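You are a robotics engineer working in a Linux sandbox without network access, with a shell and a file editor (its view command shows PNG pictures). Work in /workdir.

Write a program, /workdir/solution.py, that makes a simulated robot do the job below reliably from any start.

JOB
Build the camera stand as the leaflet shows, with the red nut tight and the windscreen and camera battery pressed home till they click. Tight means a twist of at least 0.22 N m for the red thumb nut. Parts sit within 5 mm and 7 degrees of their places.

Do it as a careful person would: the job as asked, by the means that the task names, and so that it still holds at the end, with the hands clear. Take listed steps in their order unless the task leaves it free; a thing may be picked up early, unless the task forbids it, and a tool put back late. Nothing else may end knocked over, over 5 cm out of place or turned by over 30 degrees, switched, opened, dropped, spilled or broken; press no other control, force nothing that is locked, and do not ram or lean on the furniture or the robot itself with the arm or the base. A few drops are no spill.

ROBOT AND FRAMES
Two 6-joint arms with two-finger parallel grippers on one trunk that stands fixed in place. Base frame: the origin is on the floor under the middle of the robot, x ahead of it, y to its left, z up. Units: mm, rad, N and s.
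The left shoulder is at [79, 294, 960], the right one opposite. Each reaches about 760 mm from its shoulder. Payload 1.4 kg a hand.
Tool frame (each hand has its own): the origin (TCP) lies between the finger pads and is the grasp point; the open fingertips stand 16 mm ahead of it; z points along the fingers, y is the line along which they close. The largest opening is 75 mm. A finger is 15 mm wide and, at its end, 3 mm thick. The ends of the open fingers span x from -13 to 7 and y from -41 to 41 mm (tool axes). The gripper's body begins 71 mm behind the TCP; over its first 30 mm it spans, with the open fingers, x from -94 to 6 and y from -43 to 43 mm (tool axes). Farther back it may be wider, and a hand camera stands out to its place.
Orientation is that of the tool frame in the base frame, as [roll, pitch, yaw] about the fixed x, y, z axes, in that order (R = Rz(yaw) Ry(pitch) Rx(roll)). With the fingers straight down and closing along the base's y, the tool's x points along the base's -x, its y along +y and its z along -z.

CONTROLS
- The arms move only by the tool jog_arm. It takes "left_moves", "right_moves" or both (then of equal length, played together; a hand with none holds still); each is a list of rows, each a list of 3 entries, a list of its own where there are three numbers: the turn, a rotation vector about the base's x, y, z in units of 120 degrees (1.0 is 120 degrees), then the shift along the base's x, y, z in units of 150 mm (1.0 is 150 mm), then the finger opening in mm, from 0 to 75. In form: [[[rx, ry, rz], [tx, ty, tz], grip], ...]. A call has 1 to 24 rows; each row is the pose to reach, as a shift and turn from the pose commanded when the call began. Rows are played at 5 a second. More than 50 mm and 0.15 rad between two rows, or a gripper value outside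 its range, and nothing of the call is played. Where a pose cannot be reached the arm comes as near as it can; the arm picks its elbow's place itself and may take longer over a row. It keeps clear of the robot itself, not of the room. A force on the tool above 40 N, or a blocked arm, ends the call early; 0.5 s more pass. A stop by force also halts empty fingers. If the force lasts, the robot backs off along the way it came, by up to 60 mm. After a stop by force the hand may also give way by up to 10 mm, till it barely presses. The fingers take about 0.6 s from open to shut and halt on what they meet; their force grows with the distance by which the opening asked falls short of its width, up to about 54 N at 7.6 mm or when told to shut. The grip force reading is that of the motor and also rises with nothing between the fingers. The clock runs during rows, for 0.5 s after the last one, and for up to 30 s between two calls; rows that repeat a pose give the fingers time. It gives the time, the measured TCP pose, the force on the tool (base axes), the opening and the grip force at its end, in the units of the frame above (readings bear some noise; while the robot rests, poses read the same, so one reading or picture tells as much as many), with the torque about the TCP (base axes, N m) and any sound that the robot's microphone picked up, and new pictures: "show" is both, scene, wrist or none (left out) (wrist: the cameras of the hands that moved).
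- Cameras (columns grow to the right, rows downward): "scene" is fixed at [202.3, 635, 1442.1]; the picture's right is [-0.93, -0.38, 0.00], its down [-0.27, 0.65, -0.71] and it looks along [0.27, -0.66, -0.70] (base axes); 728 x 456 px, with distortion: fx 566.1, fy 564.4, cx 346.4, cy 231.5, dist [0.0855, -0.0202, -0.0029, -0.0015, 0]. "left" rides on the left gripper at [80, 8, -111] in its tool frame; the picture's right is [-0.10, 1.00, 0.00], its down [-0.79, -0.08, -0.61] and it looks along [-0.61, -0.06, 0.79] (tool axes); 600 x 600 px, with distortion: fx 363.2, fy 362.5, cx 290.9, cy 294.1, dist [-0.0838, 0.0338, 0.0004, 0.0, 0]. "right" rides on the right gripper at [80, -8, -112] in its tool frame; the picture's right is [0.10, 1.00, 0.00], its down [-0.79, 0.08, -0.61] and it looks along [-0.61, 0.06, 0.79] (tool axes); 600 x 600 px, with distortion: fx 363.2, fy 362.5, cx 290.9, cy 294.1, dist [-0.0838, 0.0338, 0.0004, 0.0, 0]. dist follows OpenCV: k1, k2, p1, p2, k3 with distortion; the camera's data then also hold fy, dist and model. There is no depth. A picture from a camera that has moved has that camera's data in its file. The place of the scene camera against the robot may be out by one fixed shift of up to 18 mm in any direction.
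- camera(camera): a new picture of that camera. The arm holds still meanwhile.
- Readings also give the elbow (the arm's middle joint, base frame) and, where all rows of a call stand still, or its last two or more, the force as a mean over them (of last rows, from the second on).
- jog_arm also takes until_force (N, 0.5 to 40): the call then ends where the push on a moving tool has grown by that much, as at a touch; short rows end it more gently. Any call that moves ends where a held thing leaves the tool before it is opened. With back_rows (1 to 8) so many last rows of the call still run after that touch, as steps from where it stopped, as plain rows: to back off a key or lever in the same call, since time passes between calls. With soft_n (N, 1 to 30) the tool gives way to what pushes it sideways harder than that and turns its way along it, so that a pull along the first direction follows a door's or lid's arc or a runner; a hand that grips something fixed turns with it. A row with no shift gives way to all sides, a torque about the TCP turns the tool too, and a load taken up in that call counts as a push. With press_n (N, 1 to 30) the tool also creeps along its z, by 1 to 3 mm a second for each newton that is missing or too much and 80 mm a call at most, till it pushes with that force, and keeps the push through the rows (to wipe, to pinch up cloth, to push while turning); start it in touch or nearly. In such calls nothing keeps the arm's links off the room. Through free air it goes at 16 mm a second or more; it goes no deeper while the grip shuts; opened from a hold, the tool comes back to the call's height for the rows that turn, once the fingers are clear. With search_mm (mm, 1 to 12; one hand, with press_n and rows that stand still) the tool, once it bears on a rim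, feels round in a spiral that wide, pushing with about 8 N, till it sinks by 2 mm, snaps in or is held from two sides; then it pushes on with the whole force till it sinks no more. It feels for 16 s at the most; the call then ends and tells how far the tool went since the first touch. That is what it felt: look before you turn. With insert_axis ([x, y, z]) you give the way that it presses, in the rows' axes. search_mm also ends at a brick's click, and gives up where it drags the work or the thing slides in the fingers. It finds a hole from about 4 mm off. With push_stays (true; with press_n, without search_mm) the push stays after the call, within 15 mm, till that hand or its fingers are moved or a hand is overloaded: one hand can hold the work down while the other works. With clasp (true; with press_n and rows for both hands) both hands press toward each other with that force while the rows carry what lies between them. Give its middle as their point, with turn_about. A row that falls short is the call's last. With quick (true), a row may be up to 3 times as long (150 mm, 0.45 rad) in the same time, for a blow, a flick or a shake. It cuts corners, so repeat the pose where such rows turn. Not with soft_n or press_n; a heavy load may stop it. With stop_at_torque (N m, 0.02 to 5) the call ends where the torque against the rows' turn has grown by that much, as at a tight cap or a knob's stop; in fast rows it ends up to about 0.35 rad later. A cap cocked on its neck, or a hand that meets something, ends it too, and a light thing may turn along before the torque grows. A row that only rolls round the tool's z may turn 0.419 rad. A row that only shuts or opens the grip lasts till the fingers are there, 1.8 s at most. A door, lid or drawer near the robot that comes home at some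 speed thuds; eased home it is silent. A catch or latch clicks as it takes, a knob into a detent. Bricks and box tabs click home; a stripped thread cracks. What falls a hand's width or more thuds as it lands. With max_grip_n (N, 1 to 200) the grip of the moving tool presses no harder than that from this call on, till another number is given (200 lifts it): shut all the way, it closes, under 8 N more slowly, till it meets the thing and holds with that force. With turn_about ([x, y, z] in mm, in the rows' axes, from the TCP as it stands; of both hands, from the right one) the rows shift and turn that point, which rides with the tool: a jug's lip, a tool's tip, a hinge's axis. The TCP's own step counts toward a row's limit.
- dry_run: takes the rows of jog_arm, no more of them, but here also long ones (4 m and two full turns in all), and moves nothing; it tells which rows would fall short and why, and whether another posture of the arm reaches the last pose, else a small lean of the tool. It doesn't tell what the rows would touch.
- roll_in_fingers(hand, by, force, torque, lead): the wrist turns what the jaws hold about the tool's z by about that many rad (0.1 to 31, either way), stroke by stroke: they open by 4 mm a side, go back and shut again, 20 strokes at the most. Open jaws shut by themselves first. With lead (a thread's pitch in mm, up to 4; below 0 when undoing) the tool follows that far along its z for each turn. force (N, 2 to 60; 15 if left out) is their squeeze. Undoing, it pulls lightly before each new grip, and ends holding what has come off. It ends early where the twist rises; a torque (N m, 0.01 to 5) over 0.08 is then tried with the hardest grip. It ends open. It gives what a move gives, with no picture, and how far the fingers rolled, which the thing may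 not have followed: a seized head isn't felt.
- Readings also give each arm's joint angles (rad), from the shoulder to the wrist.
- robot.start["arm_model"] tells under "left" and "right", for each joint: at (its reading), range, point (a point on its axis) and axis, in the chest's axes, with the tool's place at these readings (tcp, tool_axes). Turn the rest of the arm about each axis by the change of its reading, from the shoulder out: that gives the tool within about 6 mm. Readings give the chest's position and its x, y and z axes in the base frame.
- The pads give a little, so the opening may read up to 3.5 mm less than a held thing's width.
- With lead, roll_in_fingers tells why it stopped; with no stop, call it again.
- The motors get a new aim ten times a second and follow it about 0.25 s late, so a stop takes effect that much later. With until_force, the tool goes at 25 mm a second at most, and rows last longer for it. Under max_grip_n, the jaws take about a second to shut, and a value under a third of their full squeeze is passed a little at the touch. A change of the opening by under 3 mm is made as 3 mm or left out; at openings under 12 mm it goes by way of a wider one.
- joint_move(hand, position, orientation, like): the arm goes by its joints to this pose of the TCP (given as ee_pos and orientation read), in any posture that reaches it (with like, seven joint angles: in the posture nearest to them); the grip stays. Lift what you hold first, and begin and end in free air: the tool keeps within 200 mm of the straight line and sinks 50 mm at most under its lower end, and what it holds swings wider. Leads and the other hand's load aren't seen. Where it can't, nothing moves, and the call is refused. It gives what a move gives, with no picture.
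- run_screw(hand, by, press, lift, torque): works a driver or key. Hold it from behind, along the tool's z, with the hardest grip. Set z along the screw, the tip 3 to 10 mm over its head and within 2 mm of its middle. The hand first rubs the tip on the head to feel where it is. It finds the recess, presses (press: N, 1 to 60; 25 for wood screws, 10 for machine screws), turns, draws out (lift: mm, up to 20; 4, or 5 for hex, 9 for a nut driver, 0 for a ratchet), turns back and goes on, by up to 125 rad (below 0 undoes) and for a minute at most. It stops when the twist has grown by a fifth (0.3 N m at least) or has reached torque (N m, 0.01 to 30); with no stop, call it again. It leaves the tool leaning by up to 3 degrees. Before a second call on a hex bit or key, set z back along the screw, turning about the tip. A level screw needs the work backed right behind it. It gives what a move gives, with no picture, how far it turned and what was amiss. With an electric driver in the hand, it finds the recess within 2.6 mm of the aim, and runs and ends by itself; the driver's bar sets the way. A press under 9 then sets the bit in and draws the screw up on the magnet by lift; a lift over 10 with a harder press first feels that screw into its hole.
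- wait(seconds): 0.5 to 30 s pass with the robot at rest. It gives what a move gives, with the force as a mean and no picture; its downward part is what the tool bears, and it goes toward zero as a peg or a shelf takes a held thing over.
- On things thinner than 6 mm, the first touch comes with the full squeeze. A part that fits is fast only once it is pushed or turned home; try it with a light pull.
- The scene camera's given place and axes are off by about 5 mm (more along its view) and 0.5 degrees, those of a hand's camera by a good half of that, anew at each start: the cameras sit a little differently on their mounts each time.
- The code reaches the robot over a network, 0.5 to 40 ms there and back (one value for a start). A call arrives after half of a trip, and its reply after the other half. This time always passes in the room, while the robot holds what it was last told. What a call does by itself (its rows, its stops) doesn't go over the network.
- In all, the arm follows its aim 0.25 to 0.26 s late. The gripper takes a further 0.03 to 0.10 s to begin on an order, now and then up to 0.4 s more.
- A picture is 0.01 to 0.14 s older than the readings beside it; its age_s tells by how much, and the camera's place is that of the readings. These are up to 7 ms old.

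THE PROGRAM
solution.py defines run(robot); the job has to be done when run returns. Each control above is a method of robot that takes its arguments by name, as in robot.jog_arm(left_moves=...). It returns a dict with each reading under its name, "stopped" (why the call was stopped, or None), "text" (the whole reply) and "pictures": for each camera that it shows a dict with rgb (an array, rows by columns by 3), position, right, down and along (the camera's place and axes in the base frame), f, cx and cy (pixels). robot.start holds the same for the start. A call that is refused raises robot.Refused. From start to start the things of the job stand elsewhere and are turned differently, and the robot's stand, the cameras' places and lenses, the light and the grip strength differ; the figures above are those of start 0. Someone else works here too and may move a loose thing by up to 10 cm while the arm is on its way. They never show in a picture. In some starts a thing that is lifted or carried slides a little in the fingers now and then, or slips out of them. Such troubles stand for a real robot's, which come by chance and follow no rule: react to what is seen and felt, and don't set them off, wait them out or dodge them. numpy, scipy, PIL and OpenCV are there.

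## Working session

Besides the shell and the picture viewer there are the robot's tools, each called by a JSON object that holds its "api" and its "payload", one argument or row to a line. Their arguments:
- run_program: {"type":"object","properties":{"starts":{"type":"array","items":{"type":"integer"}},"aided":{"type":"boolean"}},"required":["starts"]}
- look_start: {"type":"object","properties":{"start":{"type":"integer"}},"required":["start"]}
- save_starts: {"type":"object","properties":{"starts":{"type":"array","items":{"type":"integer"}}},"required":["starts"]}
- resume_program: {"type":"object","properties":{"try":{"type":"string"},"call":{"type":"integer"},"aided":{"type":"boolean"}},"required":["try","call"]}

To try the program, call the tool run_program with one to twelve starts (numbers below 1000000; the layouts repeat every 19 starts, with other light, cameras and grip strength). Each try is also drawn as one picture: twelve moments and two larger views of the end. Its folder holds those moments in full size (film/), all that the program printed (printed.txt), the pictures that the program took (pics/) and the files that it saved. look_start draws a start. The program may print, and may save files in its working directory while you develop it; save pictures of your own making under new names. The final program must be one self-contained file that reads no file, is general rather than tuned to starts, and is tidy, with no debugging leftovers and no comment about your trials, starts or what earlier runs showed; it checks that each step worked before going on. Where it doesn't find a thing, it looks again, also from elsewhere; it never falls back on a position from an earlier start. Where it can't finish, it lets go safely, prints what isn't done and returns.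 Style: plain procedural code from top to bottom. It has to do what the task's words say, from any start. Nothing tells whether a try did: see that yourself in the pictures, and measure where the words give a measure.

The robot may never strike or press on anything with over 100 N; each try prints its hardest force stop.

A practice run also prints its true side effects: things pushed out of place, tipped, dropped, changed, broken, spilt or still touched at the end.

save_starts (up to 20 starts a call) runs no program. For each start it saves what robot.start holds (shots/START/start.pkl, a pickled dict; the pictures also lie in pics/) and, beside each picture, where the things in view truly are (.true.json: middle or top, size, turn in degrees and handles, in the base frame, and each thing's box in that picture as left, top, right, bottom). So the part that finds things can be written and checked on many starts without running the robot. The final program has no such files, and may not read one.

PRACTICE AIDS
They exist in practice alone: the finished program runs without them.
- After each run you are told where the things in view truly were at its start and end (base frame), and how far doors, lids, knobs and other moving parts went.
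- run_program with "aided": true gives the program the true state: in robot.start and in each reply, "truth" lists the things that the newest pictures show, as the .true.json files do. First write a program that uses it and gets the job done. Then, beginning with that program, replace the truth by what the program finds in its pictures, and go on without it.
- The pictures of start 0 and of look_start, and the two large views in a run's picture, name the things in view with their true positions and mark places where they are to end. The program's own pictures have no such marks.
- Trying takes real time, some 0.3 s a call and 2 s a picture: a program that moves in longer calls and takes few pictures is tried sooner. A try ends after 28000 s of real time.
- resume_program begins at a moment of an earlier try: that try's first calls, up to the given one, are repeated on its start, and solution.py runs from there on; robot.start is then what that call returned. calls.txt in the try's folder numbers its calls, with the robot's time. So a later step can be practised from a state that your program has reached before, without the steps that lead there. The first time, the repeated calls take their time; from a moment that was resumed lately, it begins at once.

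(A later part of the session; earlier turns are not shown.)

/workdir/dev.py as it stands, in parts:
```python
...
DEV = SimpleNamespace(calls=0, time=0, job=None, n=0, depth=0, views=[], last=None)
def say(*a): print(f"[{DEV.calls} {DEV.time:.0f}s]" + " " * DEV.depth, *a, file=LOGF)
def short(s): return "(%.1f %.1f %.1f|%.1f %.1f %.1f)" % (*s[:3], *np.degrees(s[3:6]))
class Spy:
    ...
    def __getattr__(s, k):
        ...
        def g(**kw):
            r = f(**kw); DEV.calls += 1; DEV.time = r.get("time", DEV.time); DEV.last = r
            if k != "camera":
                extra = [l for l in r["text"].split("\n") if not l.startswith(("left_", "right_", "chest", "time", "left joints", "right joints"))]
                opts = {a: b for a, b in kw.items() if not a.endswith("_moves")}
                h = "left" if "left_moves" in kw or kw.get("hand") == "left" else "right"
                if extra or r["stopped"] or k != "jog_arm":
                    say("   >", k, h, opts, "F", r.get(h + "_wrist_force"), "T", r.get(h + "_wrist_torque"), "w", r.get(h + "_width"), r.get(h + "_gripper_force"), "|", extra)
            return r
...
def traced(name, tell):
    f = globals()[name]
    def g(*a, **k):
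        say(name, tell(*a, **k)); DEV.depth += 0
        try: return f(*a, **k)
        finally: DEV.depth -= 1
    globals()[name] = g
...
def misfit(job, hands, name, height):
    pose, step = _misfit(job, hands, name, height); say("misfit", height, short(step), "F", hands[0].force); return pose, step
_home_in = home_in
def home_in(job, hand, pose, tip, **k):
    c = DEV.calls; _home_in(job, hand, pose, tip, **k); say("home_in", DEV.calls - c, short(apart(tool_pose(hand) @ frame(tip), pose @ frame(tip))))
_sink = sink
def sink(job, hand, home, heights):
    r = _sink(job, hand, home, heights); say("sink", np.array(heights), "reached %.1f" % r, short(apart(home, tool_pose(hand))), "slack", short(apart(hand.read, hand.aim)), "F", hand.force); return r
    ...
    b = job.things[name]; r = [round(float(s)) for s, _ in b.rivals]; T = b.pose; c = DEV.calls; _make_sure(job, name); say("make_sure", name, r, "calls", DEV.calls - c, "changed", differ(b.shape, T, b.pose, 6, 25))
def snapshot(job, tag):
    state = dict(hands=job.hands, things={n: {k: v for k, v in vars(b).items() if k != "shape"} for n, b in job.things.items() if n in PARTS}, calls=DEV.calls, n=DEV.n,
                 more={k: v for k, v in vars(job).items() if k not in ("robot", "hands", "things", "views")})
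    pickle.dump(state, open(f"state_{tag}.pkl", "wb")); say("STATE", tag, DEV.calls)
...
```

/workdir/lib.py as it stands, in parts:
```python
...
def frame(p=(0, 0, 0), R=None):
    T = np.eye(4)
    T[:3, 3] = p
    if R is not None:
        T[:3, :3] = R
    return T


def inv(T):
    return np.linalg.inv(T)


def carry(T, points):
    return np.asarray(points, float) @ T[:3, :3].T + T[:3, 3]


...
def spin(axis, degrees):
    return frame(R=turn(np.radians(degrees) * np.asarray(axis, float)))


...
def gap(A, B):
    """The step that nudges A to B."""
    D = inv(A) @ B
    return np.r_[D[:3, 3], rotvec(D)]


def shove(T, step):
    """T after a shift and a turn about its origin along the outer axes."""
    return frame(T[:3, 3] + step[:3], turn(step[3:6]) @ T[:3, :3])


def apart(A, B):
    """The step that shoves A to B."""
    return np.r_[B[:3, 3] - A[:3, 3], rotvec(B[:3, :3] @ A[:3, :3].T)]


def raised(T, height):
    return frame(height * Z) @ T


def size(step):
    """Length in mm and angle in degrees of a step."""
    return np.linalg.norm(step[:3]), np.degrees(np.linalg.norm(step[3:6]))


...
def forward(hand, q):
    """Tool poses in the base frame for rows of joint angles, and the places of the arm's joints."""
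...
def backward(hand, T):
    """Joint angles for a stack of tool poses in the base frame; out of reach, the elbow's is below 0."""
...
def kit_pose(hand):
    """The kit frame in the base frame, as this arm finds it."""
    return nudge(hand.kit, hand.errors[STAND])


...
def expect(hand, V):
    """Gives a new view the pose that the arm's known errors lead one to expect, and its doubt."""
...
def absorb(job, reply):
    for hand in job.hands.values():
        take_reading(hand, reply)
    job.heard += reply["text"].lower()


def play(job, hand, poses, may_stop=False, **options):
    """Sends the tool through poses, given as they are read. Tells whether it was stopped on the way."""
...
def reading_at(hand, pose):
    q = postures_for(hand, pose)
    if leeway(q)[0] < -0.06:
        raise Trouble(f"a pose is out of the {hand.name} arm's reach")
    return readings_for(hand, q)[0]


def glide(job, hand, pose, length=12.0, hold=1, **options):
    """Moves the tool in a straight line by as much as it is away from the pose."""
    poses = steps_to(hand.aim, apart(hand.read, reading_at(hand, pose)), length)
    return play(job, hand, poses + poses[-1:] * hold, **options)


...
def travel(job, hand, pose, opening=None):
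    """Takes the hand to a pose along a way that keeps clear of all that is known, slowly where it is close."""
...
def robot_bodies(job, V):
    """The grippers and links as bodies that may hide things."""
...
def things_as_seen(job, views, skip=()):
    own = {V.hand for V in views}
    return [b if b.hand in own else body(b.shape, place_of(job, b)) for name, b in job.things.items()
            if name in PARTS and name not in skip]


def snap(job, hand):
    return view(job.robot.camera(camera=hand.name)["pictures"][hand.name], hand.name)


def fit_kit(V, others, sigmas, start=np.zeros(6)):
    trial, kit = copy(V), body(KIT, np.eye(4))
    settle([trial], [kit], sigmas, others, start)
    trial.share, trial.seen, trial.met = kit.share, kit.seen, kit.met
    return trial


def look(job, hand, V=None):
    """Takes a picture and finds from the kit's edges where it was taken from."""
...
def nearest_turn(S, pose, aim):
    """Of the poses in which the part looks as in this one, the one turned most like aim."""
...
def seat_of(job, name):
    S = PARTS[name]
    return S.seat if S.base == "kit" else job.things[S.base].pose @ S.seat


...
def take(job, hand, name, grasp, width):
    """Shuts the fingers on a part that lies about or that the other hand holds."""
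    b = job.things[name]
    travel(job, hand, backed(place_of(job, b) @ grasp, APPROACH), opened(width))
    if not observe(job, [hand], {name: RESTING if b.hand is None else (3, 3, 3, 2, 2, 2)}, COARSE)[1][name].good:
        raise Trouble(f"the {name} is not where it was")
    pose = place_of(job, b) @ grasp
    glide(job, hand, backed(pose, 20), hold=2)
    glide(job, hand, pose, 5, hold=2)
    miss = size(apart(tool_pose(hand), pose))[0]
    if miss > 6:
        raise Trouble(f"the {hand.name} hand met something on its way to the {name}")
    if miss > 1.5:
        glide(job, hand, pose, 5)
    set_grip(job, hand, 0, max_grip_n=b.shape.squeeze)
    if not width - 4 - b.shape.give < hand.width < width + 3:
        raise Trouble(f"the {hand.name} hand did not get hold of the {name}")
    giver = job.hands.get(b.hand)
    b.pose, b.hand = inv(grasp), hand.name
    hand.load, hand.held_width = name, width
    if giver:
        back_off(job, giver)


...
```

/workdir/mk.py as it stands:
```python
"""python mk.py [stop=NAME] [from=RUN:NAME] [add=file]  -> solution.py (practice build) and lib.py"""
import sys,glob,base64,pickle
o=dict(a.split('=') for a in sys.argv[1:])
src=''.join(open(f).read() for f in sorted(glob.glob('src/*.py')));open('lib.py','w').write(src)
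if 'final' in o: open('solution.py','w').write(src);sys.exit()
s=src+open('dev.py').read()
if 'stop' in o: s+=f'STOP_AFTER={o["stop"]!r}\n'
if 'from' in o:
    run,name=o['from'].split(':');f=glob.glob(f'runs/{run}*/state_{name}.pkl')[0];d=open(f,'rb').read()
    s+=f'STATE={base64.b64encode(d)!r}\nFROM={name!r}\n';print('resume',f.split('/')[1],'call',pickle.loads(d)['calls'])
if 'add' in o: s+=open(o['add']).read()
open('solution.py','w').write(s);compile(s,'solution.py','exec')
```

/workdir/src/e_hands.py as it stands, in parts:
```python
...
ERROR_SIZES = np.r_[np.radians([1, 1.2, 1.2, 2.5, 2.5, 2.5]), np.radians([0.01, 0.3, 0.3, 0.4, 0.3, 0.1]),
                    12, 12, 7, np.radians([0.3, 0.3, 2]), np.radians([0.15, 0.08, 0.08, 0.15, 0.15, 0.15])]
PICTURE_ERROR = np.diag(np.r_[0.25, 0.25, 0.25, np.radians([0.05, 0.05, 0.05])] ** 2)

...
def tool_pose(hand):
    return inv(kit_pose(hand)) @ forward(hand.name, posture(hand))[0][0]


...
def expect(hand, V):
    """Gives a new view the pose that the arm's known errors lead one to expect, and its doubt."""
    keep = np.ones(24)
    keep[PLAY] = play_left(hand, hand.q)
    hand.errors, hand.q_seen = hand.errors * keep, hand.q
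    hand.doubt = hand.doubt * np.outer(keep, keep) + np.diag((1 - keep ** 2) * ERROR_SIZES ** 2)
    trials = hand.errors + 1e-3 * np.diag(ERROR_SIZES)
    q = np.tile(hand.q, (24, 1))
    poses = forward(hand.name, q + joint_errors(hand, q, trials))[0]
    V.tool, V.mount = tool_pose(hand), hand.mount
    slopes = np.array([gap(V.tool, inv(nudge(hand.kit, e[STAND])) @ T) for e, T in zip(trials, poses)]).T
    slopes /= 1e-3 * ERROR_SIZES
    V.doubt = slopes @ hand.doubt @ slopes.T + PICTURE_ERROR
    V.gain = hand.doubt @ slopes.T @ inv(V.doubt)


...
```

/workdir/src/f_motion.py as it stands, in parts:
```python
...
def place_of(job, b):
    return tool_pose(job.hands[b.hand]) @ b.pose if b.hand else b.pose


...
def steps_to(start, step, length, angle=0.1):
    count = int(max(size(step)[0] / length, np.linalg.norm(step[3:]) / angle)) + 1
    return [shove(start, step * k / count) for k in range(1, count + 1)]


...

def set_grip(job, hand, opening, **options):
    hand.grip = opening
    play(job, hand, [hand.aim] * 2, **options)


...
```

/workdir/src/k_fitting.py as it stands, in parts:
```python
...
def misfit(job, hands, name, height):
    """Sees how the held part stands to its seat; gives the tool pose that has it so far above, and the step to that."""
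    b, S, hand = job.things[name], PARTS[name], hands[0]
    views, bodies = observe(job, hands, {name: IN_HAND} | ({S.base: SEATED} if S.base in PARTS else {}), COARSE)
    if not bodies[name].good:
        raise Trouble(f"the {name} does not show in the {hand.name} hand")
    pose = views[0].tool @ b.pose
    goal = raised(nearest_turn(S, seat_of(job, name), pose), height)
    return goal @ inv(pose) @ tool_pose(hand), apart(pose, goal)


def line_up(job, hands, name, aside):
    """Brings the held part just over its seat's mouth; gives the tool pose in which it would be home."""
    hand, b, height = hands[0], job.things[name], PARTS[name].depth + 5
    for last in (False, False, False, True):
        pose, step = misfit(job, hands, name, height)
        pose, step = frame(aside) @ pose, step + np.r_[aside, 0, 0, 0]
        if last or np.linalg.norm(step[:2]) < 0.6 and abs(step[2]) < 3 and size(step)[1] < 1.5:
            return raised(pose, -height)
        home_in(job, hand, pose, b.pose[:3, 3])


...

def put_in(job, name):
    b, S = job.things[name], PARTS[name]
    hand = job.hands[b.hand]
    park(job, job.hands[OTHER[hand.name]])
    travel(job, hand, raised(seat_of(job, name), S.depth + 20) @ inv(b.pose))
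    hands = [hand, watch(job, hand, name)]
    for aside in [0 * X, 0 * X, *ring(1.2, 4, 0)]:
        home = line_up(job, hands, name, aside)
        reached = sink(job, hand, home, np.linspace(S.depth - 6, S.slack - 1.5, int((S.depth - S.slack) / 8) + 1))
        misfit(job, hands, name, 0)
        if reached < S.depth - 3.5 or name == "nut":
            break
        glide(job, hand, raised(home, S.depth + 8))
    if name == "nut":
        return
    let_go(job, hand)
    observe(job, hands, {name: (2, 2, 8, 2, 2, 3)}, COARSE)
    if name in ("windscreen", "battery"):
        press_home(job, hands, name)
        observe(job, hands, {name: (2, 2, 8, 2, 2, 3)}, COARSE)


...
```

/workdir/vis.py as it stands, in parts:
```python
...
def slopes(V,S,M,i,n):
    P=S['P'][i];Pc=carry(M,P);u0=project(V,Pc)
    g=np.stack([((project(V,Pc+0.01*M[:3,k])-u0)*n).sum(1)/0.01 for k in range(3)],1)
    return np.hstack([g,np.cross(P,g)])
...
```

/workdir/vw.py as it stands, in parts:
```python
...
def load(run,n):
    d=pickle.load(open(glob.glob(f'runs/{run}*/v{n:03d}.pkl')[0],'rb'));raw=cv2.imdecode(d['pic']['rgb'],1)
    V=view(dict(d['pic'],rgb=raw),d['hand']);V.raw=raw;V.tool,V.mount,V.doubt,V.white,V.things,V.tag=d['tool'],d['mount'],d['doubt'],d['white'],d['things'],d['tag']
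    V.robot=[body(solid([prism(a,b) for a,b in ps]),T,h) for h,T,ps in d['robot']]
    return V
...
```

{"api": "run_program", "payload": {
  "starts": [5]
}}

```text
start 5: the program ran to its end; ended at 216 s after 160 calls; force stops 0; side effects: rig diffuser is still touched; picture: runs/012_start5/film.png
truly, at the start (base frame, mm): silver post middle [603.0, 125.0, 839.0], turned -90.0 degrees; blue camera arm middle [553.0, 254.0, 755.0], turned 141.0 degrees; black camera middle [441.0, -211.0, 775.0], turned -26.0 degrees; small lamp middle [603.0, -230.0, 797.0], turned -90.0 degrees; white diffuser middle [528.0, -305.0, 770.0], turned -90.0 degrees; silver microphone middle [618.0, -320.0, 789.0], turned -90.0 degrees; red thumb nut middle [373.0, -107.0, 756.0], turned -105.0 degrees; yellow camera battery middle [464.0, -341.0, 751.0], turned 153.0 degrees; orange windscreen middle [354.0, -227.0, 759.0], turned -57.0 degrees; stand plate middle [498.0, -50.0, 767.0], turned -90.0 degrees; grey kit board middle [508.0, -50.0, 755.0], turned -90.0 degrees
truly, at the end (base frame, mm): silver post middle [603.0, 125.0, 839.0], turned -90.0 degrees; blue camera arm middle [553.0, 254.0, 755.0], turned 141.0 degrees; black camera middle [442.0, -211.0, 775.0], turned -26.0 degrees; small lamp middle [560.0, 26.0, 805.0], turned -90.0 degrees; white diffuser middle [558.0, 24.0, 882.0], turned -92.0 degrees; silver microphone middle [618.0, -320.0, 789.0], turned -90.0 degrees; red thumb nut middle [373.0, -107.0, 756.0], turned -105.0 degrees; yellow camera battery middle [464.0, -341.0, 751.0], turned 153.0 degrees; orange windscreen middle [354.0, -227.0, 759.0], turned -57.0 degrees; stand plate middle [498.0, -50.0, 767.0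], turned -90.0 degrees; grey kit board middle [508.0, -50.0, 755.0], turned -90.0 degrees; stand leaflet middle [799.0, -47.0, 873.0], turned -92.0 degrees; grey tray middle [788.0, 325.0, 760.0], turned -90.0 degrees; yellow cloth middle [796.0, 346.0, 763.0], its own corners [[817.0, 235.0, 745.0], [827.0, 349.0, 745.0], [717.0, 422.0, 745.0], [851.0, 314.0, 745.0]], 21% lying open
Trouble('the diffuser does not show in the right hand')
```

```bash
cd /workdir; cut -c1-230 runs/012*/log.txt | grep -v " o0.. .*kit.*kit\|home_in"
```

```text
[17 34s] survey 0.88 0.92 0.85 0.89 0.91 0.80 0.81 missing []
[17 34s] STATE lamp 17
[17 34s] make_sure lamp [878, 301] calls 0 changed False
[17 34s] take lamp right w62.0 p[ 103.5 -179.9   85.5] tilt46 az-1 grasp [-1.9  0.  84.9] [ 0.7  0.  -0.7]
[19 43s] o008 r kit0.94 (0.8 -1.3 0.5|-0.1 -0.3 -0.1) lamp 0.78/519 (-0.2 0.4 -0.3|0.3 -0.7 2.6)
[25 51s] o009 r kit0.97 (-0.3 1.1 -0.9|-0.0 -0.0 0.1) lamp 0.86/467 (2.0 -0.1 -0.5|1.9 -0.4 -0.6)
[25 51s] put_in lamp p[62.1 76.2 92.9] tilt45 az3
[29 59s] misfit 31.3 (1.6 2.1 -14.1|0.4 -2.3 -0.3) F [-0.5 -0.1  0.6]
[35 67s] misfit 31.3 (-0.8 0.7 0.2|-0.2 -0.0 -0.3) F [1.9 2.2 0.2]
[41 75s] misfit 31.3 (0.7 -0.2 -1.6|0.3 0.1 -0.0) F [2.4 1.1 1.7]
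[47 83s] misfit 31.3 (1.4 -1.0 2.5|-0.0 0.3 0.4) F [ 3.5  3.3 -0.4]
[48 85s] sink [20.3 13.   5.8 -1.5] reached 23.9 (-1.2 0.8 23.9|0.1 -0.5 -0.4) slack (0.6 0.8 -1.0|0.1 -0.3 0.5) F [-1.8 -0.6  1.9]
[50 85s] misfit 0 (0.1 -1.2 -24.8|-0.2 -0.0 -0.2) F [-1.8 -0.6  1.9]
[53 86s] misfit 31.3 (-0.7 -1.8 0.3|-0.1 -0.0 -0.4) F [-0.6 -1.2 -2.1]
[59 94s] misfit 31.3 (-0.1 0.1 -1.0|-0.1 -0.2 -0.4) F [-0.4 -0.1  1.9]
[60 96s] sink [20.3 13.   5.8 -1.5] reached 23.5 (0.6 -0.2 23.5|0.1 0.1 0.3) slack (1.9 -0.4 -2.9|0.1 -0.4 -0.2) F [-1.1 -0.2  4.6]
[62 96s] misfit 0 (-0.5 -0.3 -24.0|-0.2 -0.1 -0.3) F [-1.1 -0.2  4.6]
[65 97s] misfit 31.3 (-1.0 -0.4 4.7|-0.2 0.3 -0.0) F [-2.  -2.2 -2.2]
[71 104s] misfit 31.3 (-1.2 -0.3 -1.5|-0.1 -0.5 0.1) F [ 0.2 -0.1 -0.4]
[77 112s] misfit 31.3 (-0.4 -0.5 1.6|-0.0 0.4 0.2) F [2.3 2.4 0.8]
[83 120s] misfit 31.3 (0.1 -1.4 -1.1|0.2 -0.7 -0.6) F [-5.4 -4.1 -0.2]
[84 122s] sink [20.3 13.   5.8 -1.5] reached 23.4 (0.9 -0.1 23.4|-0.3 0.4 0.2) slack (0.6 0.5 -3.4|0.3 -0.1 0.3) F [1.7 3.2 8. ]
[86 122s] misfit 0 (-1.0 -0.9 -24.4|0.3 -0.2 0.0) F [1.7 3.2 8. ]
[89 123s] misfit 31.3 (-0.3 -0.7 6.5|0.3 0.1 -0.0) F [ 5.1  4.7 -1.7]
[93 127s] misfit 31.3 (0.4 -1.0 -2.7|-0.2 -0.1 -0.1) F [-3.7 -1.8  0. ]
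[94 130s] sink [20.3 13.   5.8 -1.5] reached 23.8 (1.6 -0.2 23.8|0.1 -0.1 -0.1) slack (0.5 0.8 -2.8|0.4 -0.1 0.3) F [0.8 0.5 5.3]
[96 130s] misfit 0 (-0.9 -1.0 -24.4|-0.3 0.1 0.1) F [0.8 0.5 5.3]
[99 131s] misfit 31.3 (0.3 -0.2 5.5|-0.2 -0.2 -0.1) F [ 1.9  2.3 -3.3]
[105 139s] misfit 31.3 (-0.8 0.9 -2.4|0.1 0.7 0.4) F [0.7 0.4 2.1]
[111 146s] misfit 31.3 (4.3 -0.0 4.0|-0.1 -0.7 -0.0) F [ 2.6  3.2 -0.6]
[117 154s] misfit 31.3 (-0.2 0.3 -2.0|-0.1 0.2 -0.1) F [-5.1 -3.8  0.1]
[121 161s] sink [20.3 13.   5.8 -1.5] reached 0.5 (-0.3 0.8 0.5|0.1 -0.3 0.3) slack (2.0 -0.7 -2.8|-0.2 -0.4 0.3) F [-0.2  0.5  3.8]
[123 161s] misfit 0 (-1.7 -0.2 -0.8|-0.2 1.9 -0.7) F [-0.2  0.5  3.8]
[123 161s] let_go F [-0.2  0.5  3.8] slack (2.0 -0.7 -2.8|-0.2 -0.4 0.3)
[127 164s] DONE lamp offset 1.5 mm 2.3 deg
[127 164s] STATE diffuser 127
[127 164s] make_sure diffuser [100] calls 0 changed False
[128 170s] take diffuser right w55.0 p[  24.3 -255.9   49.6] tilt45 az-2 grasp [5.4 0.  1.6] [-0.7  0.   0.7]
[130 174s] o054 r kit0.86 (0.1 0.8 -0.2|-0.0 -0.1 -0.0) diffuser 0.98/124 (0.9 1.3 -0.2|1.1 -3.7 0.2)
[135 181s] o055 r kit0.94 (-0.4 -1.2 -0.6|-0.0 0.1 -0.2) diffuser 0.94/155 (-0.2 0.1 -1.0|0.2 2.0 -0.3)
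[135 181s] put_in diffuser p[ 49.   76.3 121.4] tilt49 az-1
[139 190s] misfit 44 (2.4 -3.4 -13.1|0.2 -0.1 -0.1) F [1.4 1.6 1. ]
[145 198s] misfit 44 (0.1 0.7 1.1|0.2 1.5 0.1) F [4.  3.4 1.7]
[151 206s] misfit 44 (-0.4 -0.6 -3.3|-0.2 -3.1 -0.2) F [-1.  -1.1  1.3]
[157 214s] misfit 44 (-1.7 2.0 -1.5|-0.0 0.3 0.2) F [-5.4 -4.3 -1.5]
[158 216s] sink [33.  26.2 19.3 12.5] reached 38.3 (4.0 -2.8 38.3|-0.2 -1.3 -0.8) slack (-2.1 0.8 -6.3|-0.3 0.9 0.6) F [2.  2.9 5.6]
[160 216s] run:1874 run:1769 mount_part:1855 mount_part:1736 g:1797 put_in:1693 misfit:1839 misfit:1656 Trouble('the diffuser does not show in the right hand')
[160 216s] STATE end 160
[160 216s] END real 147 s
```

```bash
cd /workdir; cat > x1.py <<'EOF'
def mount_part(job, name):
    hand = job.hands["right"]
    pose = frame((40, 76, 140)) @ spin(Y, 135)
    travel(job, hand, pose, 30)
    ch = np.random.default_rng(1)
    q0 = backward("right", hand.aim)[0]
    down = np.sign(backward("right", raised(hand.aim, -10))[0] - q0)
    say("q0", q0, "down", (backward("right", raised(hand.aim, -10))[0] - q0) * 57.3)
    def rep(tag):
        out = []
        for w in (0, 0.5, 2):
            if w: absorb(job, job.robot.wait(seconds=w))
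            e = np.degrees(hand.q - backward("right", hand.aim)[0])
            out.append(np.array2string(e, precision=2) + " " + np.array2string(apart(hand.aim, hand.read)[:3], precision=1))
        say(tag, " | ".join(out), hand.force)
    def go(qs): play(job, hand, list(forward("right", np.array(qs))[0]))
    for k in range(4):
        q = q0 + ch.normal(size=6) * 0.004
        T = forward("right", q)[0][0]
        play(job, hand, [raised(T, h) for h in (8, 8, 6, 4, 2, 0, 0)]); rep("A")
    for size_ in (0.6, 1.2):
      for k in range(4):
        q = q0 + ch.normal(size=6) * 0.004
        d = np.radians(size_) * down * [1, 1, 1.5, 2, 2, 2]
        go([q - d * f for f in (0.5, 1, 1, 1, 0.8, 0.6, 0.4, 0.25, 0.1, 0, 0)]); rep(f"D{size_}")
    for k in range(4):
        q = q0 + ch.normal(size=6) * 0.004
        d = np.radians(0.7) * down * [1, 1, 1.5, 2, 2, 2]
        go([q - d * f for f in (1, 1, -.85, -.85, .7, .7, -.55, -.55, .4, .4, -.3, -.3, .2, .2, -.1, -.1, 0, 0)]); rep("C")
    raise SystemExit
EOF
python - <<'EOF'
p='/workdir/dev.py';s=open(p).read()
s=s.replace('if extra or r["stopped"] or k != "jog_arm":','if extra or r["stopped"]:')
open(p,'w').write(s)
EOF
python mk.py from=012:lamp add=x1.py
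```

```text
resume 012_start5 call 17
```

{"api": "resume_program", "payload": {
  "try": "012_start5",
  "call": 17
}}

```text
start 5: the program ran to its end; ended at 141 s after 49 calls; force stops 0; side effects: none; picture: runs/013_start5/film.png
truly, at the start (base frame, mm): silver post middle [603.0, 125.0, 839.0], turned -90.0 degrees; blue camera arm middle [553.0, 254.0, 755.0], turned 141.0 degrees; black camera middle [441.0, -211.0, 775.0], turned -26.0 degrees; small lamp middle [603.0, -230.0, 797.0], turned -90.0 degrees; white diffuser middle [528.0, -305.0, 770.0], turned -90.0 degrees; silver microphone middle [618.0, -320.0, 789.0], turned -90.0 degrees; red thumb nut middle [373.0, -107.0, 756.0], turned -105.0 degrees; yellow camera battery middle [464.0, -341.0, 751.0], turned 153.0 degrees; orange windscreen middle [354.0, -227.0, 759.0], turned -57.0 degrees; stand plate middle [498.0, -50.0, 767.0], turned -90.0 degrees; grey kit board middle [508.0, -50.0, 755.0], turned -90.0 degrees
truly, at the end (base frame, mm): silver post middle [603.0, 125.0, 839.0], turned -90.0 degrees; blue camera arm middle [553.0, 254.0, 755.0], turned 141.0 degrees; black camera middle [441.0, -211.0, 775.0], turned -26.0 degrees; white diffuser middle [528.0, -305.0, 770.0], turned -90.0 degrees; red thumb nut middle [373.0, -107.0, 756.0], turned -105.0 degrees; yellow camera battery middle [464.0, -341.0, 751.0], turned 153.0 degrees; orange windscreen middle [354.0, -227.0, 759.0], turned -57.0 degrees; stand plate middle [498.0, -50.0, 767.0], turned -90.0 degrees; grey kit board middle [508.0, -50.0, 755.0], turned -90.0 degrees; stand leaflet middle [799.0, -47.0, 873.0], turned -92.0 degrees; grey tray middle [788.0, 325.0, 760.0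], turned -90.0 degrees; yellow cloth middle [796.0, 346.0, 763.0], its own corners [[817.0, 235.0, 745.0], [827.0, 349.0, 745.0], [717.0, 422.0, 745.0], [851.0, 314.0, 745.0]], 21% lying open
```

```bash
cd /workdir; cut -c1-260 runs/013*/log.txt
```

```text
[18 39s] q0 [0.7 0.8 1.2 0.5 2.1 0.6] down [ 0.   0.5  1.4 -1.9  0.   0. ]
[21 44s] A [-0.07  0.06 -0.43  0.48 -0.32 -0.05] [0.1 0.2 0.9] | [-0.1   0.09 -0.52  0.64 -0.4  -0.01] [-0.   0.1  0.8] | [-0.08  0.16 -0.61  0.72 -0.33 -0.01] [-0.   0.1  0.6] [0.4 0.4 1.5]
[24 50s] A [ 0.01  0.02 -0.05 -0.22 -0.19 -0.18] [0.4 1.1 0.5] | [ 0.01 -0.02  0.02 -0.25 -0.19 -0.18] [0.3 1.  0.5] | [ 0.02  0.13 -0.29  0.08 -0.16 -0.08] [0.3 1.  0.3] [-0.2 -0.2  1.2]
[27 55s] A [-0.03  0.28 -0.63  0.72 -0.19  0.12] [-0.2  0.2 -0.3] | [-0.04  0.26 -0.6   0.7  -0.2   0.12] [-0.2  0.1 -0.3] | [-0.05  0.25 -0.55  0.66 -0.2   0.11] [-0.2  0.  -0.4] [3.  3.2 0.6]
[30 60s] A [-0.13  0.35 -0.95  0.71 -0.29 -0.02] [1.3 0.3 1. ] | [-0.14  0.34 -0.9   0.67 -0.29 -0.03] [1.3 0.2 0.9] | [-0.14  0.37 -0.9   0.66 -0.27 -0.1 ] [1.3 0.1 0.6] [-0.9 -0.3  1.7]
[33 67s] D0.6 [ 0.07  0.07 -0.28  0.03  0.    0.17] [0.4 1.4 1.1] | [ 0.08  0.05 -0.23 -0.    0.01  0.18] [0.3 1.4 1. ] | [ 0.07  0.05 -0.17 -0.06  0.    0.17] [0.3 1.3 0.8] [-0.2  0.3  1.4]
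[36 73s] D0.6 [-0.09  0.03 -0.27  0.24 -0.15  0.18] [ 0.5 -0.1  0.8] | [-0.06  0.11 -0.41  0.39 -0.04  0.24] [ 0.5 -0.1  0.7] | [-0.06  0.1  -0.35  0.34 -0.04  0.25] [ 0.4 -0.1  0.5] [0.9 0.2 1.2]
[39 79s] D0.6 [-0.03 -0.04 -0.17  0.28 -0.    0.28] [ 0.  -0.2  0.9] | [-0.03 -0.04 -0.16  0.26 -0.    0.28] [ 0.  -0.2  0.8] | [-0.01  0.03 -0.25  0.37  0.1   0.34] [ 0.  -0.3  0.6] [-0.6 -0.2  1.1]
[42 85s] D0.6 [-0.1   0.05 -0.42  0.39 -0.25  0.21] [0.6 0.2 1.3] | [-0.1   0.04 -0.45  0.43 -0.25  0.21] [0.6 0.2 1.5] | [-0.1   0.08 -0.51  0.44 -0.25  0.21] [0.7 0.3 1.4] [-3.1 -2.7  0.6]
[45 92s] D1.2 [-0.16  0.24 -0.45 -0.07 -0.2   0.11] [2.2 0.5 0.5] | [-0.17  0.26 -0.49 -0.06 -0.21  0.1 ] [2.3 0.5 0.5] | [-0.16  0.27 -0.53 -0.02 -0.2   0.11] [2.3 0.6 0.6] [-4.5 -4.  -0.2]
[48 98s] D1.2 [ 0.02  0.12 -0.52  0.3   0.15  0.31] [0.9 0.7 1.7] | [ 0.04  0.15 -0.55  0.35  0.21  0.34] [0.8 0.7 1.6] | [ 0.03  0.12 -0.42  0.2   0.13  0.23] [0.8 0.7 1.3] [-0.5 -0.4  1.8]
[51 104s] D1.2 [ 0.04  0.21 -0.56  0.22 -0.16  0.31] [0.6 1.9 1. ] | [ 0.05  0.23 -0.59  0.24 -0.16  0.32] [0.6 2.  1. ] | [ 0.04  0.24 -0.62  0.25 -0.16  0.31] [0.7 2.  1. ] [-4.1 -3.7  0. ]
[54 110s] D1.2 [-0.14  0.16 -0.43 -0.03 -0.32  0.11] [1.8 0.9 1.1] | [-0.16  0.14 -0.39 -0.11 -0.38  0.07] [1.9 0.9 1.1] | [-0.15  0.2  -0.5  -0.03 -0.33  0.13] [2.  1.  1.1] [-5.2 -4.2 -0.3]
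[57 118s] C [-0.07  0.58 -0.54  0.19  0.18  0.44] [ 1.4 -0.1 -2.5] | [-0.08  0.56 -0.51  0.17  0.17  0.43] [ 1.4 -0.2 -2.5] | [-0.09  0.55 -0.47  0.16  0.17  0.42] [ 1.4 -0.3 -2.5] [ 3.8  4.  -0. ]
[60 125s] C [-0.04  0.42 -0.89  0.36 -0.01  0.33] [1.8 1.3 0.8] | [-0.03  0.44 -0.92  0.38 -0.01  0.34] [1.8 1.4 0.8] | [-0.04  0.46 -0.95  0.39 -0.01  0.33] [1.9 1.4 0.8] [-2.7 -2.6 -0.1]
[63 133s] C [-0.02  0.35 -0.48  0.12 -0.24  0.37] [ 0.8  1.6 -0.7] | [-0.03  0.33 -0.45  0.1  -0.25  0.36] [ 0.8  1.5 -0.7] | [-0.02  0.34 -0.5   0.14 -0.24  0.37] [ 0.8  1.6 -0.6] [ 0.2  0.  -0.8]
[66 141s] C [-0.12  0.5  -0.77  0.35 -0.09  0.51] [ 1.8  0.6 -0.7] | [-0.13  0.52 -0.81  0.36 -0.09  0.5 ] [ 1.9  0.6 -0.7] | [-0.1   0.57 -0.94  0.5  -0.01  0.63] [ 1.9  0.7 -0.6] [-3.2 -2.8 -0.6]
[66 141s] END real 26 s
```

```bash
cd /workdir; cat > x1.py <<'EOF'
def mount_part(job, name):
    hand = job.hands["right"]
    ch = np.random.default_rng(1)
    for pose in (frame((40, 76, 150)) @ spin(Y, 135), frame((-20, -30, 220)) @ spin(Z, 10) @ spin(Y, 135)):
      travel(job, hand, pose, 30)
      lever = frame(carry(inv(pose), pose[:3, 3] - 70 * Z))
      for gain, rows in ((0.6, 2), (0.9, 2), (0.6, 1)):
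        for trial in range(3):
            goal = reading_at(hand, frame(ch.normal(size=3) * [2, 2, 0]) @ pose)
            glide(job, hand, raised(pose, 20))
            out = []
            for h in (16, 13, 10, 8, 6, 4, 2, 0, -4):
                e = apart(hand.read @ lever, raised(goal, h) @ lever)
                e *= [gain, gain, 1, .5, .5, .5] if h < 16 else 1
                aim = shove(hand.aim @ lever, e) @ inv(lever)
                play(job, hand, [shove(hand.aim, apart(hand.aim, aim) * (k + 1) / rows) for k in range(rows)])
                e = apart(raised(goal, h) @ lever, hand.read @ lever)
                out.append("%.1f,%.1f" % (e[0], e[1]))
            say(gain, rows, " ".join(out), short(e))
    raise SystemExit
EOF
python mk.py from=012:lamp add=x1.py
```

```text
resume 012_start5 call 17
```

{"api": "resume_program", "payload": {
  "try": "012_start5",
  "call": 17
}}

```text
start 5: the program ran to its end; ended at 201 s after 182 calls; force stops 0; side effects: none; picture: runs/014_start5/film.png
truly, at the start (base frame, mm): silver post middle [603.0, 125.0, 839.0], turned -90.0 degrees; blue camera arm middle [553.0, 254.0, 755.0], turned 141.0 degrees; black camera middle [441.0, -211.0, 775.0], turned -26.0 degrees; small lamp middle [603.0, -230.0, 797.0], turned -90.0 degrees; white diffuser middle [528.0, -305.0, 770.0], turned -90.0 degrees; silver microphone middle [618.0, -320.0, 789.0], turned -90.0 degrees; red thumb nut middle [373.0, -107.0, 756.0], turned -105.0 degrees; yellow camera battery middle [464.0, -341.0, 751.0], turned 153.0 degrees; orange windscreen middle [354.0, -227.0, 759.0], turned -57.0 degrees; stand plate middle [498.0, -50.0, 767.0], turned -90.0 degrees; grey kit board middle [508.0, -50.0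, 755.0], turned -90.0 degrees
truly, at the end (base frame, mm): silver post middle [603.0, 125.0, 839.0], turned -90.0 degrees; blue camera arm middle [553.0, 254.0, 755.0], turned 141.0 degrees; black camera middle [441.0, -211.0, 775.0], turned -26.0 degrees; small lamp middle [603.0, -230.0, 797.0], turned -90.0 degrees; white diffuser middle [528.0, -305.0, 770.0], turned -90.0 degrees; silver microphone middle [618.0, -320.0, 789.0], turned -90.0 degrees; red thumb nut middle [373.0, -107.0, 756.0], turned -105.0 degrees; yellow camera battery middle [464.0, -341.0, 751.0], turned 153.0 degrees; orange windscreen middle [354.0, -227.0, 759.0], turned -57.0 degrees; stand plate middle [498.0, -50.0, 767.0], turned -90.0 degrees; grey kit board middle [508.0, -50.0, 755.0], turned -90.0 degrees; stand leaflet middle [799.0, -47.0, 873.0], turned -92.0 degrees
```

```bash
cd /workdir; cut -c1-260 runs/014*/log.txt
```

```text
[28 48s] 0.6 2 1.8,1.3 0.2,0.5 0.1,-0.1 -0.9,-0.2 0.2,-0.1 1.0,0.1 0.2,-0.4 -0.6,-1.8 0.1,-0.9 (0.1 -0.9 -0.6|-0.1 -0.1 -0.1)
[38 58s] 0.6 2 1.2,0.7 -0.9,-0.1 -2.6,0.3 -0.7,0.4 -0.7,0.1 0.2,0.7 2.2,0.5 0.3,-0.6 -0.2,-0.5 (-0.2 -0.5 -0.9|-0.2 0.0 0.3)
[48 68s] 0.6 2 -1.4,-2.9 -1.7,-0.3 -0.7,0.1 -1.6,-0.7 -0.5,0.1 0.6,-0.1 1.4,0.8 1.0,-0.6 -0.1,-0.1 (-0.1 -0.1 0.0|-0.1 -0.0 -0.0)
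[58 77s] 0.9 2 -0.5,-1.2 -0.0,-0.6 -1.7,0.9 0.0,0.3 0.3,-0.2 -0.6,-0.3 0.8,0.3 -0.9,-0.2 0.0,-0.4 (0.0 -0.4 1.6|0.1 0.0 0.1)
[68 86s] 0.9 2 -1.1,-1.7 1.2,-0.1 -0.7,-0.8 -0.5,-0.9 0.2,0.2 0.4,0.5 -0.4,-0.4 0.7,0.7 -1.1,-1.0 (-1.1 -1.0 -2.1|-0.1 -0.0 0.0)
[78 96s] 0.9 2 0.2,0.6 -1.4,-0.0 -0.7,0.1 -0.6,0.1 -1.9,-0.3 1.0,1.1 -1.5,-1.4 1.3,1.7 -0.7,-0.2 (-0.7 -0.2 -1.6|0.0 -0.1 -0.1)
[88 104s] 0.6 1 -0.0,-2.6 -1.1,-2.1 0.0,-1.4 0.5,0.0 0.5,0.0 0.4,0.5 -0.7,-0.2 -0.3,0.2 1.8,-0.4 (1.8 -0.4 2.4|0.0 -0.1 -0.1)
[98 111s] 0.6 1 1.0,0.5 -0.9,-0.7 -0.9,0.2 -0.3,-0.7 -0.3,-0.7 -0.3,0.3 1.5,1.5 -1.6,-0.7 -1.3,-0.9 (-1.3 -0.9 0.1|-0.1 0.3 0.1)
[108 119s] 0.6 1 0.2,-2.3 -0.5,-1.1 -0.3,-1.4 -0.4,-0.5 -0.3,0.3 0.9,0.0 1.2,0.8 0.8,0.5 -0.3,0.1 (-0.3 0.1 0.7|-0.1 0.1 0.1)
[119 131s] 0.6 2 0.1,-0.2 -2.3,-0.5 0.4,0.3 -1.2,-0.8 -0.6,-0.5 -0.0,0.6 0.4,0.5 -0.4,-0.3 -0.8,-0.1 (-0.8 -0.1 0.3|0.0 0.1 -0.1)
[129 140s] 0.6 2 0.3,-0.2 -1.4,0.2 -0.6,-0.4 -0.1,-1.5 -0.2,0.0 -0.5,0.7 -0.2,0.6 -0.1,0.5 0.5,-1.1 (0.5 -1.1 -0.7|-0.2 0.1 -0.3)
[139 150s] 0.6 2 0.0,-0.3 -2.4,-1.5 -1.6,0.1 -0.4,0.3 0.1,0.4 -0.8,-0.9 0.2,-0.4 -0.2,0.5 0.1,0.4 (0.1 0.4 1.1|0.1 -0.1 0.1)
[149 159s] 0.9 2 -0.5,1.2 -2.0,0.3 -0.0,0.2 -0.0,-0.1 0.7,-0.5 0.2,0.2 0.1,0.7 -0.3,-0.8 0.4,-0.2 (0.4 -0.2 1.6|0.1 -0.0 0.1)
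[159 168s] 0.9 2 -0.4,-0.7 -0.5,-0.2 -0.1,-0.9 0.5,-0.2 0.2,0.3 0.5,-0.0 -0.2,0.9 1.1,-0.9 -0.8,0.2 (-0.8 0.2 0.4|-0.1 0.1 0.1)
[169 178s] 0.9 2 -0.6,-0.4 -0.6,-0.3 0.9,-1.2 0.1,-0.4 -0.3,0.3 -0.8,0.0 1.0,0.1 0.2,-1.0 0.0,0.2 (0.0 0.2 -0.4|0.1 -0.2 -0.1)
[179 185s] 0.6 1 0.3,0.5 -2.8,-1.8 -2.1,-0.7 0.6,-0.1 0.3,0.3 0.6,-0.9 -0.5,1.2 0.3,0.1 -0.4,0.1 (-0.4 0.1 -2.2|0.0 -0.2 0.1)
[189 193s] 0.6 1 -1.6,-0.9 -1.1,-1.3 0.9,-0.1 -0.4,0.1 -1.1,0.6 -0.5,1.1 0.5,0.2 0.7,-0.3 0.4,0.5 (0.4 0.5 0.9|-0.2 -0.1 0.1)
[199 201s] 0.6 1 0.8,-0.6 -1.7,-1.4 -1.7,-0.8 0.7,0.2 0.0,0.4 -0.1,-1.0 0.1,-1.4 -0.3,0.6 -0.2,1.0 (-0.2 1.0 1.2|0.1 -0.2 0.2)
[199 201s] END real 50 s
```

```bash
cd /workdir; cat > x1.py <<'EOF'
def mount_part(job, name):
    hand = job.hands["right"]
    ch = np.random.default_rng(1)
    pose = frame((20, 60, 100)) @ spin(Y, 140)
    travel(job, hand, pose, 60)
    look(job, hand)
    a0 = hand.aim; out = []
    for k in range(24):
        a = frame(ch.normal(size=3) * [1.5, 1.5, 0]) @ a0
        if k % 2 == 0: play(job, hand, [raised(a, h) for h in (6, 12, 12, 9, 6, 4, 2, 1, 0, 0)])
        else: play(job, hand, [raised(a, h) for h in (-1.5, -3)])
        r = DEV.last
        V = snap(job, hand); r2 = DEV.last
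        expect(hand, V); V.robot = robot_bodies(job, V); V.doubt = np.diag([3, 3, 3, .01, .01, .01]) ** 2
        W = fit_kit(V, things_as_seen(job, [V]), (5, 4, 3, 2, 1.5, 1, 1, 1, .7))
        out.append(dict(aim=hand.aim, read=hand.read, given=V.given, seen=kit_pose(hand) @ W.tool, q=r["right_joint angles"], F=hand.force, keys=list(r2), age=r2["pictures"]["right"].get("age_s"), share=W.share))
    pickle.dump(out, open("x.pkl", "wb"))
    raise SystemExit
EOF
python mk.py from=012:lamp add=x1.py
```

```text
resume 012_start5 call 17
```

{"api": "resume_program", "payload": {
  "try": "012_start5",
  "call": 17
}}

```text
start 5: the program ran to its end; ended at 81 s after 50 calls; force stops 0; side effects: none; picture: runs/015_start5/film.png
truly, at the start (base frame, mm): silver post middle [603.0, 125.0, 839.0], turned -90.0 degrees; blue camera arm middle [553.0, 254.0, 755.0], turned 141.0 degrees; black camera middle [441.0, -211.0, 775.0], turned -26.0 degrees; small lamp middle [603.0, -230.0, 797.0], turned -90.0 degrees; white diffuser middle [528.0, -305.0, 770.0], turned -90.0 degrees; silver microphone middle [618.0, -320.0, 789.0], turned -90.0 degrees; red thumb nut middle [373.0, -107.0, 756.0], turned -105.0 degrees; yellow camera battery middle [464.0, -341.0, 751.0], turned 153.0 degrees; orange windscreen middle [354.0, -227.0, 759.0], turned -57.0 degrees; stand plate middle [498.0, -50.0, 767.0], turned -90.0 degrees; grey kit board middle [508.0, -50.0, 755.0], turned -90.0 degrees
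truly, at the end (base frame, mm): silver post middle [603.0, 125.0, 839.0], turned -90.0 degrees; blue camera arm middle [553.0, 254.0, 755.0], turned 141.0 degrees; black camera middle [441.0, -211.0, 775.0], turned -26.0 degrees; silver microphone middle [618.0, -320.0, 789.0], turned -90.0 degrees; red thumb nut middle [373.0, -107.0, 756.0], turned -105.0 degrees; yellow camera battery middle [464.0, -341.0, 751.0], turned 153.0 degrees; orange windscreen middle [354.0, -227.0, 759.0], turned -57.0 degrees; stand plate middle [498.0, -50.0, 767.0], turned -90.0 degrees; grey kit board middle [508.0, -50.0, 755.0], turned -90.0 degrees; stand leaflet middle [799.0, -47.0, 873.0], turned -92.0 degrees; grey tray middle [788.0, 325.0, 760.0], turned -90.0 degrees; yellow cloth middle [796.0, 346.0, 763.0], its own corners [[817.0, 235.0, 745.0], [827.0, 349.0, 745.0], [717.0, 422.0, 745.0], [851.0, 314.0, 745.0]], 21% lying open
```

```bash
cd /workdir; python - <<'EOF'
from vw import *
o=pickle.load(open(glob.glob('runs/015*/x.pkl')[0],'rb'));print(o[0]['keys'])
def d(a,b):
    e=np.array([apart(x[a],x[b]) for x in o]);e-=e.mean(0);e[:,3:]*=57.3;return e
M=np.array([gap(o[0]['given'],x['read']@inv(o[0]['read'])@o[0]['given']) for x in o])
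for x in o: x['g']=x['given']@inv(o[0]['given'])@o[0]['read']
for a,b in (('aim','read'),('read','g'),('read','seen'),('g','seen'),('aim','seen')): print(a,b,d(a,b).std(0),d(a,b)[::2].std(0))
A,B,C=d('aim','read'),d('read','g'),d('g','seen')
for k,x in enumerate(o): print(A[k,:3],B[k,:3],C[k],x['F'])
EOF
```

```text
['stopped', 'text', 'taken', 'pictures']
aim read [0.51 0.57 0.59 0.07 0.07 0.09] [0.48 0.51 0.43 0.05 0.05 0.09]
read g [0.15 0.2  0.17 0.03 0.03 0.04] [0.15 0.22 0.2  0.03 0.03 0.05]
read seen [0.43 0.62 0.22 0.04 0.05 0.08] [0.44 0.58 0.16 0.03 0.03 0.07]
g seen [0.46 0.61 0.27 0.02 0.03 0.07] [0.45 0.51 0.19 0.02 0.02 0.06]
aim seen [0.6  0.94 0.71 0.08 0.09 0.08] [0.57 0.79 0.54 0.05 0.06 0.09]
[ 0.2  -0.89  0.68] [ 0.35  0.52 -0.17] [-0.34  0.28  0.2  -0.   -0.03  0.05] [-0.4 -0.5  2. ]
[-0.13 -0.82 -1.22] [-0.03  0.11  0.06] [ 0.64 -1.01 -0.36 -0.01  0.01 -0.1 ] [2.5 1.3 1.8]
[-0.37 -0.73  0.08] [0.02 0.19 0.18] [ 0.2  -0.25 -0.04  0.01  0.01 -0.02] [-2.7 -2.4  1.6]
[ 0.38 -0.3   0.48] [-0.13  0.19  0.03] [-0.53  1.02 -0.16 -0.01  0.01  0.11] [1.5 1.9 2.6]
[-0.68  0.69  0.28] [0.13 0.05 0.24] [ 0.43 -0.54  0.04 -0.02 -0.04 -0.05] [0.5 1.1 1.7]
[-0.08  0.78 -0.12] [ 0.06 -0.17 -0.18] [-0.4   0.59  0.43  0.01 -0.02  0.08] [-1.8 -1.6  1.9]
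[-0.61 -0.27  0.58] [-0.14 -0.03 -0.21] [ 0.08  0.16  0.35  0.02 -0.04  0.02] [-0.4  0.7  2.6]
[ 0.33 -0.3   0.68] [-0.14 -0.06 -0.01] [ 0.41 -0.55  0.14 -0.    0.01 -0.06] [-5.4 -4.3  0.7]
[0.59 0.08 0.28] [-0.12  0.09  0.07] [-0.29  0.45  0.11  0.02  0.    0.06] [-0.7 -0.1  1.3]
[0.55 0.32 0.38] [ 0.13 -0.19 -0.25] [-0.13  0.38  0.08 -0.   -0.04  0.01] [-0.8 -0.6  1.9]
[-0.26  0.31 -0.42] [ 0.09 -0.02  0.07] [-1.11  1.34 -0.1   0.03  0.    0.15] [0.5 0.4 0.9]
[ 0.26  0.37 -0.52] [-0.01 -0.11  0.23] [ 0.13 -0.08 -0.05 -0.01  0.   -0.02] [0.9 0.2 2.2]
[-0.41  0.21 -0.82] [ 0.04  0.15 -0.19] [ 0.01 -0.27  0.2   0.03 -0.   -0.02] [-5.  -4.6  1. ]
[-0.84  0.68  0.38] [-0.25  0.01  0.05] [ 0.43 -0.71  0.01 -0.01  0.03 -0.09] [ 0.1 -0.6  2.1]
[-0.17  0.26  0.48] [ 0.08 -0.41 -0.11] [ 0.06  0.11  0.17  0.01 -0.03 -0.04] [-1.2 -0.9  1.9]
[-0.32 -0.41 -0.22] [-0.02 -0.13 -0.11] [ 0.78 -0.37  0.51  0.03 -0.04 -0.1 ] [2.1 2.1 0.9]
[ 0.53  0.41 -0.02] [ 0.02 -0.05 -0.2 ] [ 0.02 -0.07  0.07  0.    0.01 -0.02] [-4.3 -4.1  0.8]
[ 0.85 -0.15 -1.22] [-0.23  0.26  0.15] [ 0.54 -0.76 -0.49 -0.03  0.05 -0.07] [3.1 1.9 2.2]
[-0.4   0.65 -0.12] [-0.05  0.24 -0.14] [-0.8   0.7   0.07  0.02 -0.01  0.11] [-0.7  1.1  1.2]
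[0.35 1.22 0.18] [-0.02 -0.29 -0.03] [-0.38  0.78  0.21  0.02  0.    0.09] [-0.8 -1.3  2.1]
[ 0.44 -0.37  0.28] [ 0.34 -0.09  0.41] [-0.4   0.34 -0.18  0.02 -0.02  0.03] [-1.1 -1.6  2.1]
[ 0.88 -0.56 -0.82] [-0.07 -0.1   0.13] [ 0.06 -0.23 -0.62 -0.02 -0.01 -0.02] [2.3 2.8 1. ]
[-0.93 -0.6  -0.42] [-0.09 -0.19  0.05] [ 0.47 -0.44 -0.37 -0.03 -0.   -0.06] [1.7 0.4 0.7]
[-0.16 -0.59  1.08] [ 0.07  0.01 -0.08] [ 0.12 -0.87 -0.21 -0.08  0.13 -0.05] [1.4 2.7 1.6]
```

```bash
cd /workdir
python - <<'EOF'
p='/workdir/src/e_hands.py';s=open(p).read()
s=s.replace("np.radians([0.15, 0.08, 0.08, 0.15, 0.15, 0.15])]","np.radians([0.05, 0.08, 0.08, 0.15, 0.15, 0.15])]")
s=s.replace("PICTURE_ERROR = np","BACKLASH = np.radians(0.09)\nPICTURE_ERROR = np")
s=s.replace("V.doubt = slopes @ hand.doubt @ slopes.T + PICTURE_ERROR","V.doubt = slopes @ hand.doubt @ slopes.T + np.outer(slopes[:, 0], slopes[:, 0]) * BACKLASH ** 2 + PICTURE_ERROR")
open(p,'w').write(s)
p='/workdir/src/f_motion.py';s=open(p).read()
a=s.index('def home_in');b=s.index('def set_grip')
s=s[:a]+'''def home_in(job, hand, pose, tip):
    """Brings a point that rides with the tool onto its place against the joints' friction, each time from above."""
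    goal, lever = reading_at(hand, pose), frame(tip)
    for gain in (0.9, 0.6, 0.5):
        error = apart(hand.read @ lever, goal @ lever)
        if np.linalg.norm(error[:2]) < 0.7 and abs(error[2]) < 2 and size(error)[1] < 1:
            return
        aim = shove(hand.aim @ lever, gain * error) @ inv(lever)
        play(job, hand, steps_to(hand.aim, apart(hand.aim, raised(aim, 12)), 8)
             + [raised(aim, height) for height in (12, 9, 6, 4, 2.5, 1.5, 0.7, 0)])


'''+s[b:]
open(p,'w').write(s)
p='/workdir/src/k_fitting.py';s=open(p).read()
s=s.replace('''    pose = views[0].tool @ b.pose
    goal = raised(nearest_turn(S, seat_of(job, name), pose), height)
    return goal @ inv(pose) @ tool_pose(hand), apart(pose, goal)''','''    pose = place_of(job, b)
    goal = raised(nearest_turn(S, seat_of(job, name), pose), height)
    return goal @ inv(b.pose), apart(pose, goal)''')
s=s.replace('''    for last in (False, False, False, True):''','''    for tolerance in (0.7, 0.9, 1.2, np.inf):''').replace("if last or np.linalg.norm(step[:2]) < 0.6 and abs(step[2]) < 3 and size(step)[1] < 1.5:","if max(np.linalg.norm(step[:2]), abs(step[2]) / 4, size(step)[1] / 2) < tolerance:")
a=s.index('def sink');b=s.index('def put_in')
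s=s[:a]+'''def shake(job, hand, tip, radius):
    """Circles and twists a little about the commanded pose, so that a part pressed on a rim slips in."""
    lever, aim = frame(tip), hand.aim
    play(job, hand, [shove(aim @ lever, np.sin(t) * np.r_[radius * np.cos(7 * t), radius * np.sin(7 * t), 0, 0, 0,
                                                        0.05 * np.sin(5 * t)]) @ inv(lever)
                     for t in np.linspace(0, np.pi, 24)])


def sink(job, hand, home, heights):
    """Lowers the tool from height to height over a pose till it is held up; gives the height that it has got to."""
    start, tip = tool_pose(hand), job.things[hand.load].pose[:3, 3]
    slack = apart(hand.read, hand.aim)
    for height in heights:
        aim = shove(reading_at(hand, raised(start, home[2, 3] + height - start[2, 3])), slack)
        play(job, hand, steps_to(hand.aim, apart(hand.aim, aim), 2) + [aim])
        for radius in (2, 3.5, None):
            reached = tool_pose(hand)[2, 3] - home[2, 3]
            if reached < height + 3.5:
                break
            if radius is None:
                return reached
            shake(job, hand, tip, radius)
    return reached


'''+s[b:]
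s=s.replace("np.linspace(S.depth - 6, S.slack - 1.5, int((S.depth - S.slack) / 8) + 1)","np.linspace(S.depth - 8, S.slack - 1.5, int((S.depth - S.slack) / 9) + 1)")
s=s.replace('''        misfit(job, hands, name, 0)
        if reached < S.depth - 3.5 or name == "nut":
            break
        glide(job, hand, raised(home, S.depth + 8))''','''        if reached < S.depth - 4.5 or name == "nut":
            break
        glide(job, hand, raised(home, S.depth + 14), 4)''')
s=s.replace('''    if name == "nut":
        return
    let_go''','''    misfit(job, hands, name, 0)
    if name == "nut":
        return
    let_go''')
open(p,'w').write(s)
p='/workdir/dev.py';s=open(p).read()
s=s.replace('def snapshot','''traced("shake", lambda job, hand, tip, radius: f"{radius} slack {short(apart(hand.read, hand.aim))} F {hand.force}")
def snapshot''')
open(p,'w').write(s)
EOF
python mk.py from=012:lamp stop=nut
```

```text
resume 012_start5 call 17
```

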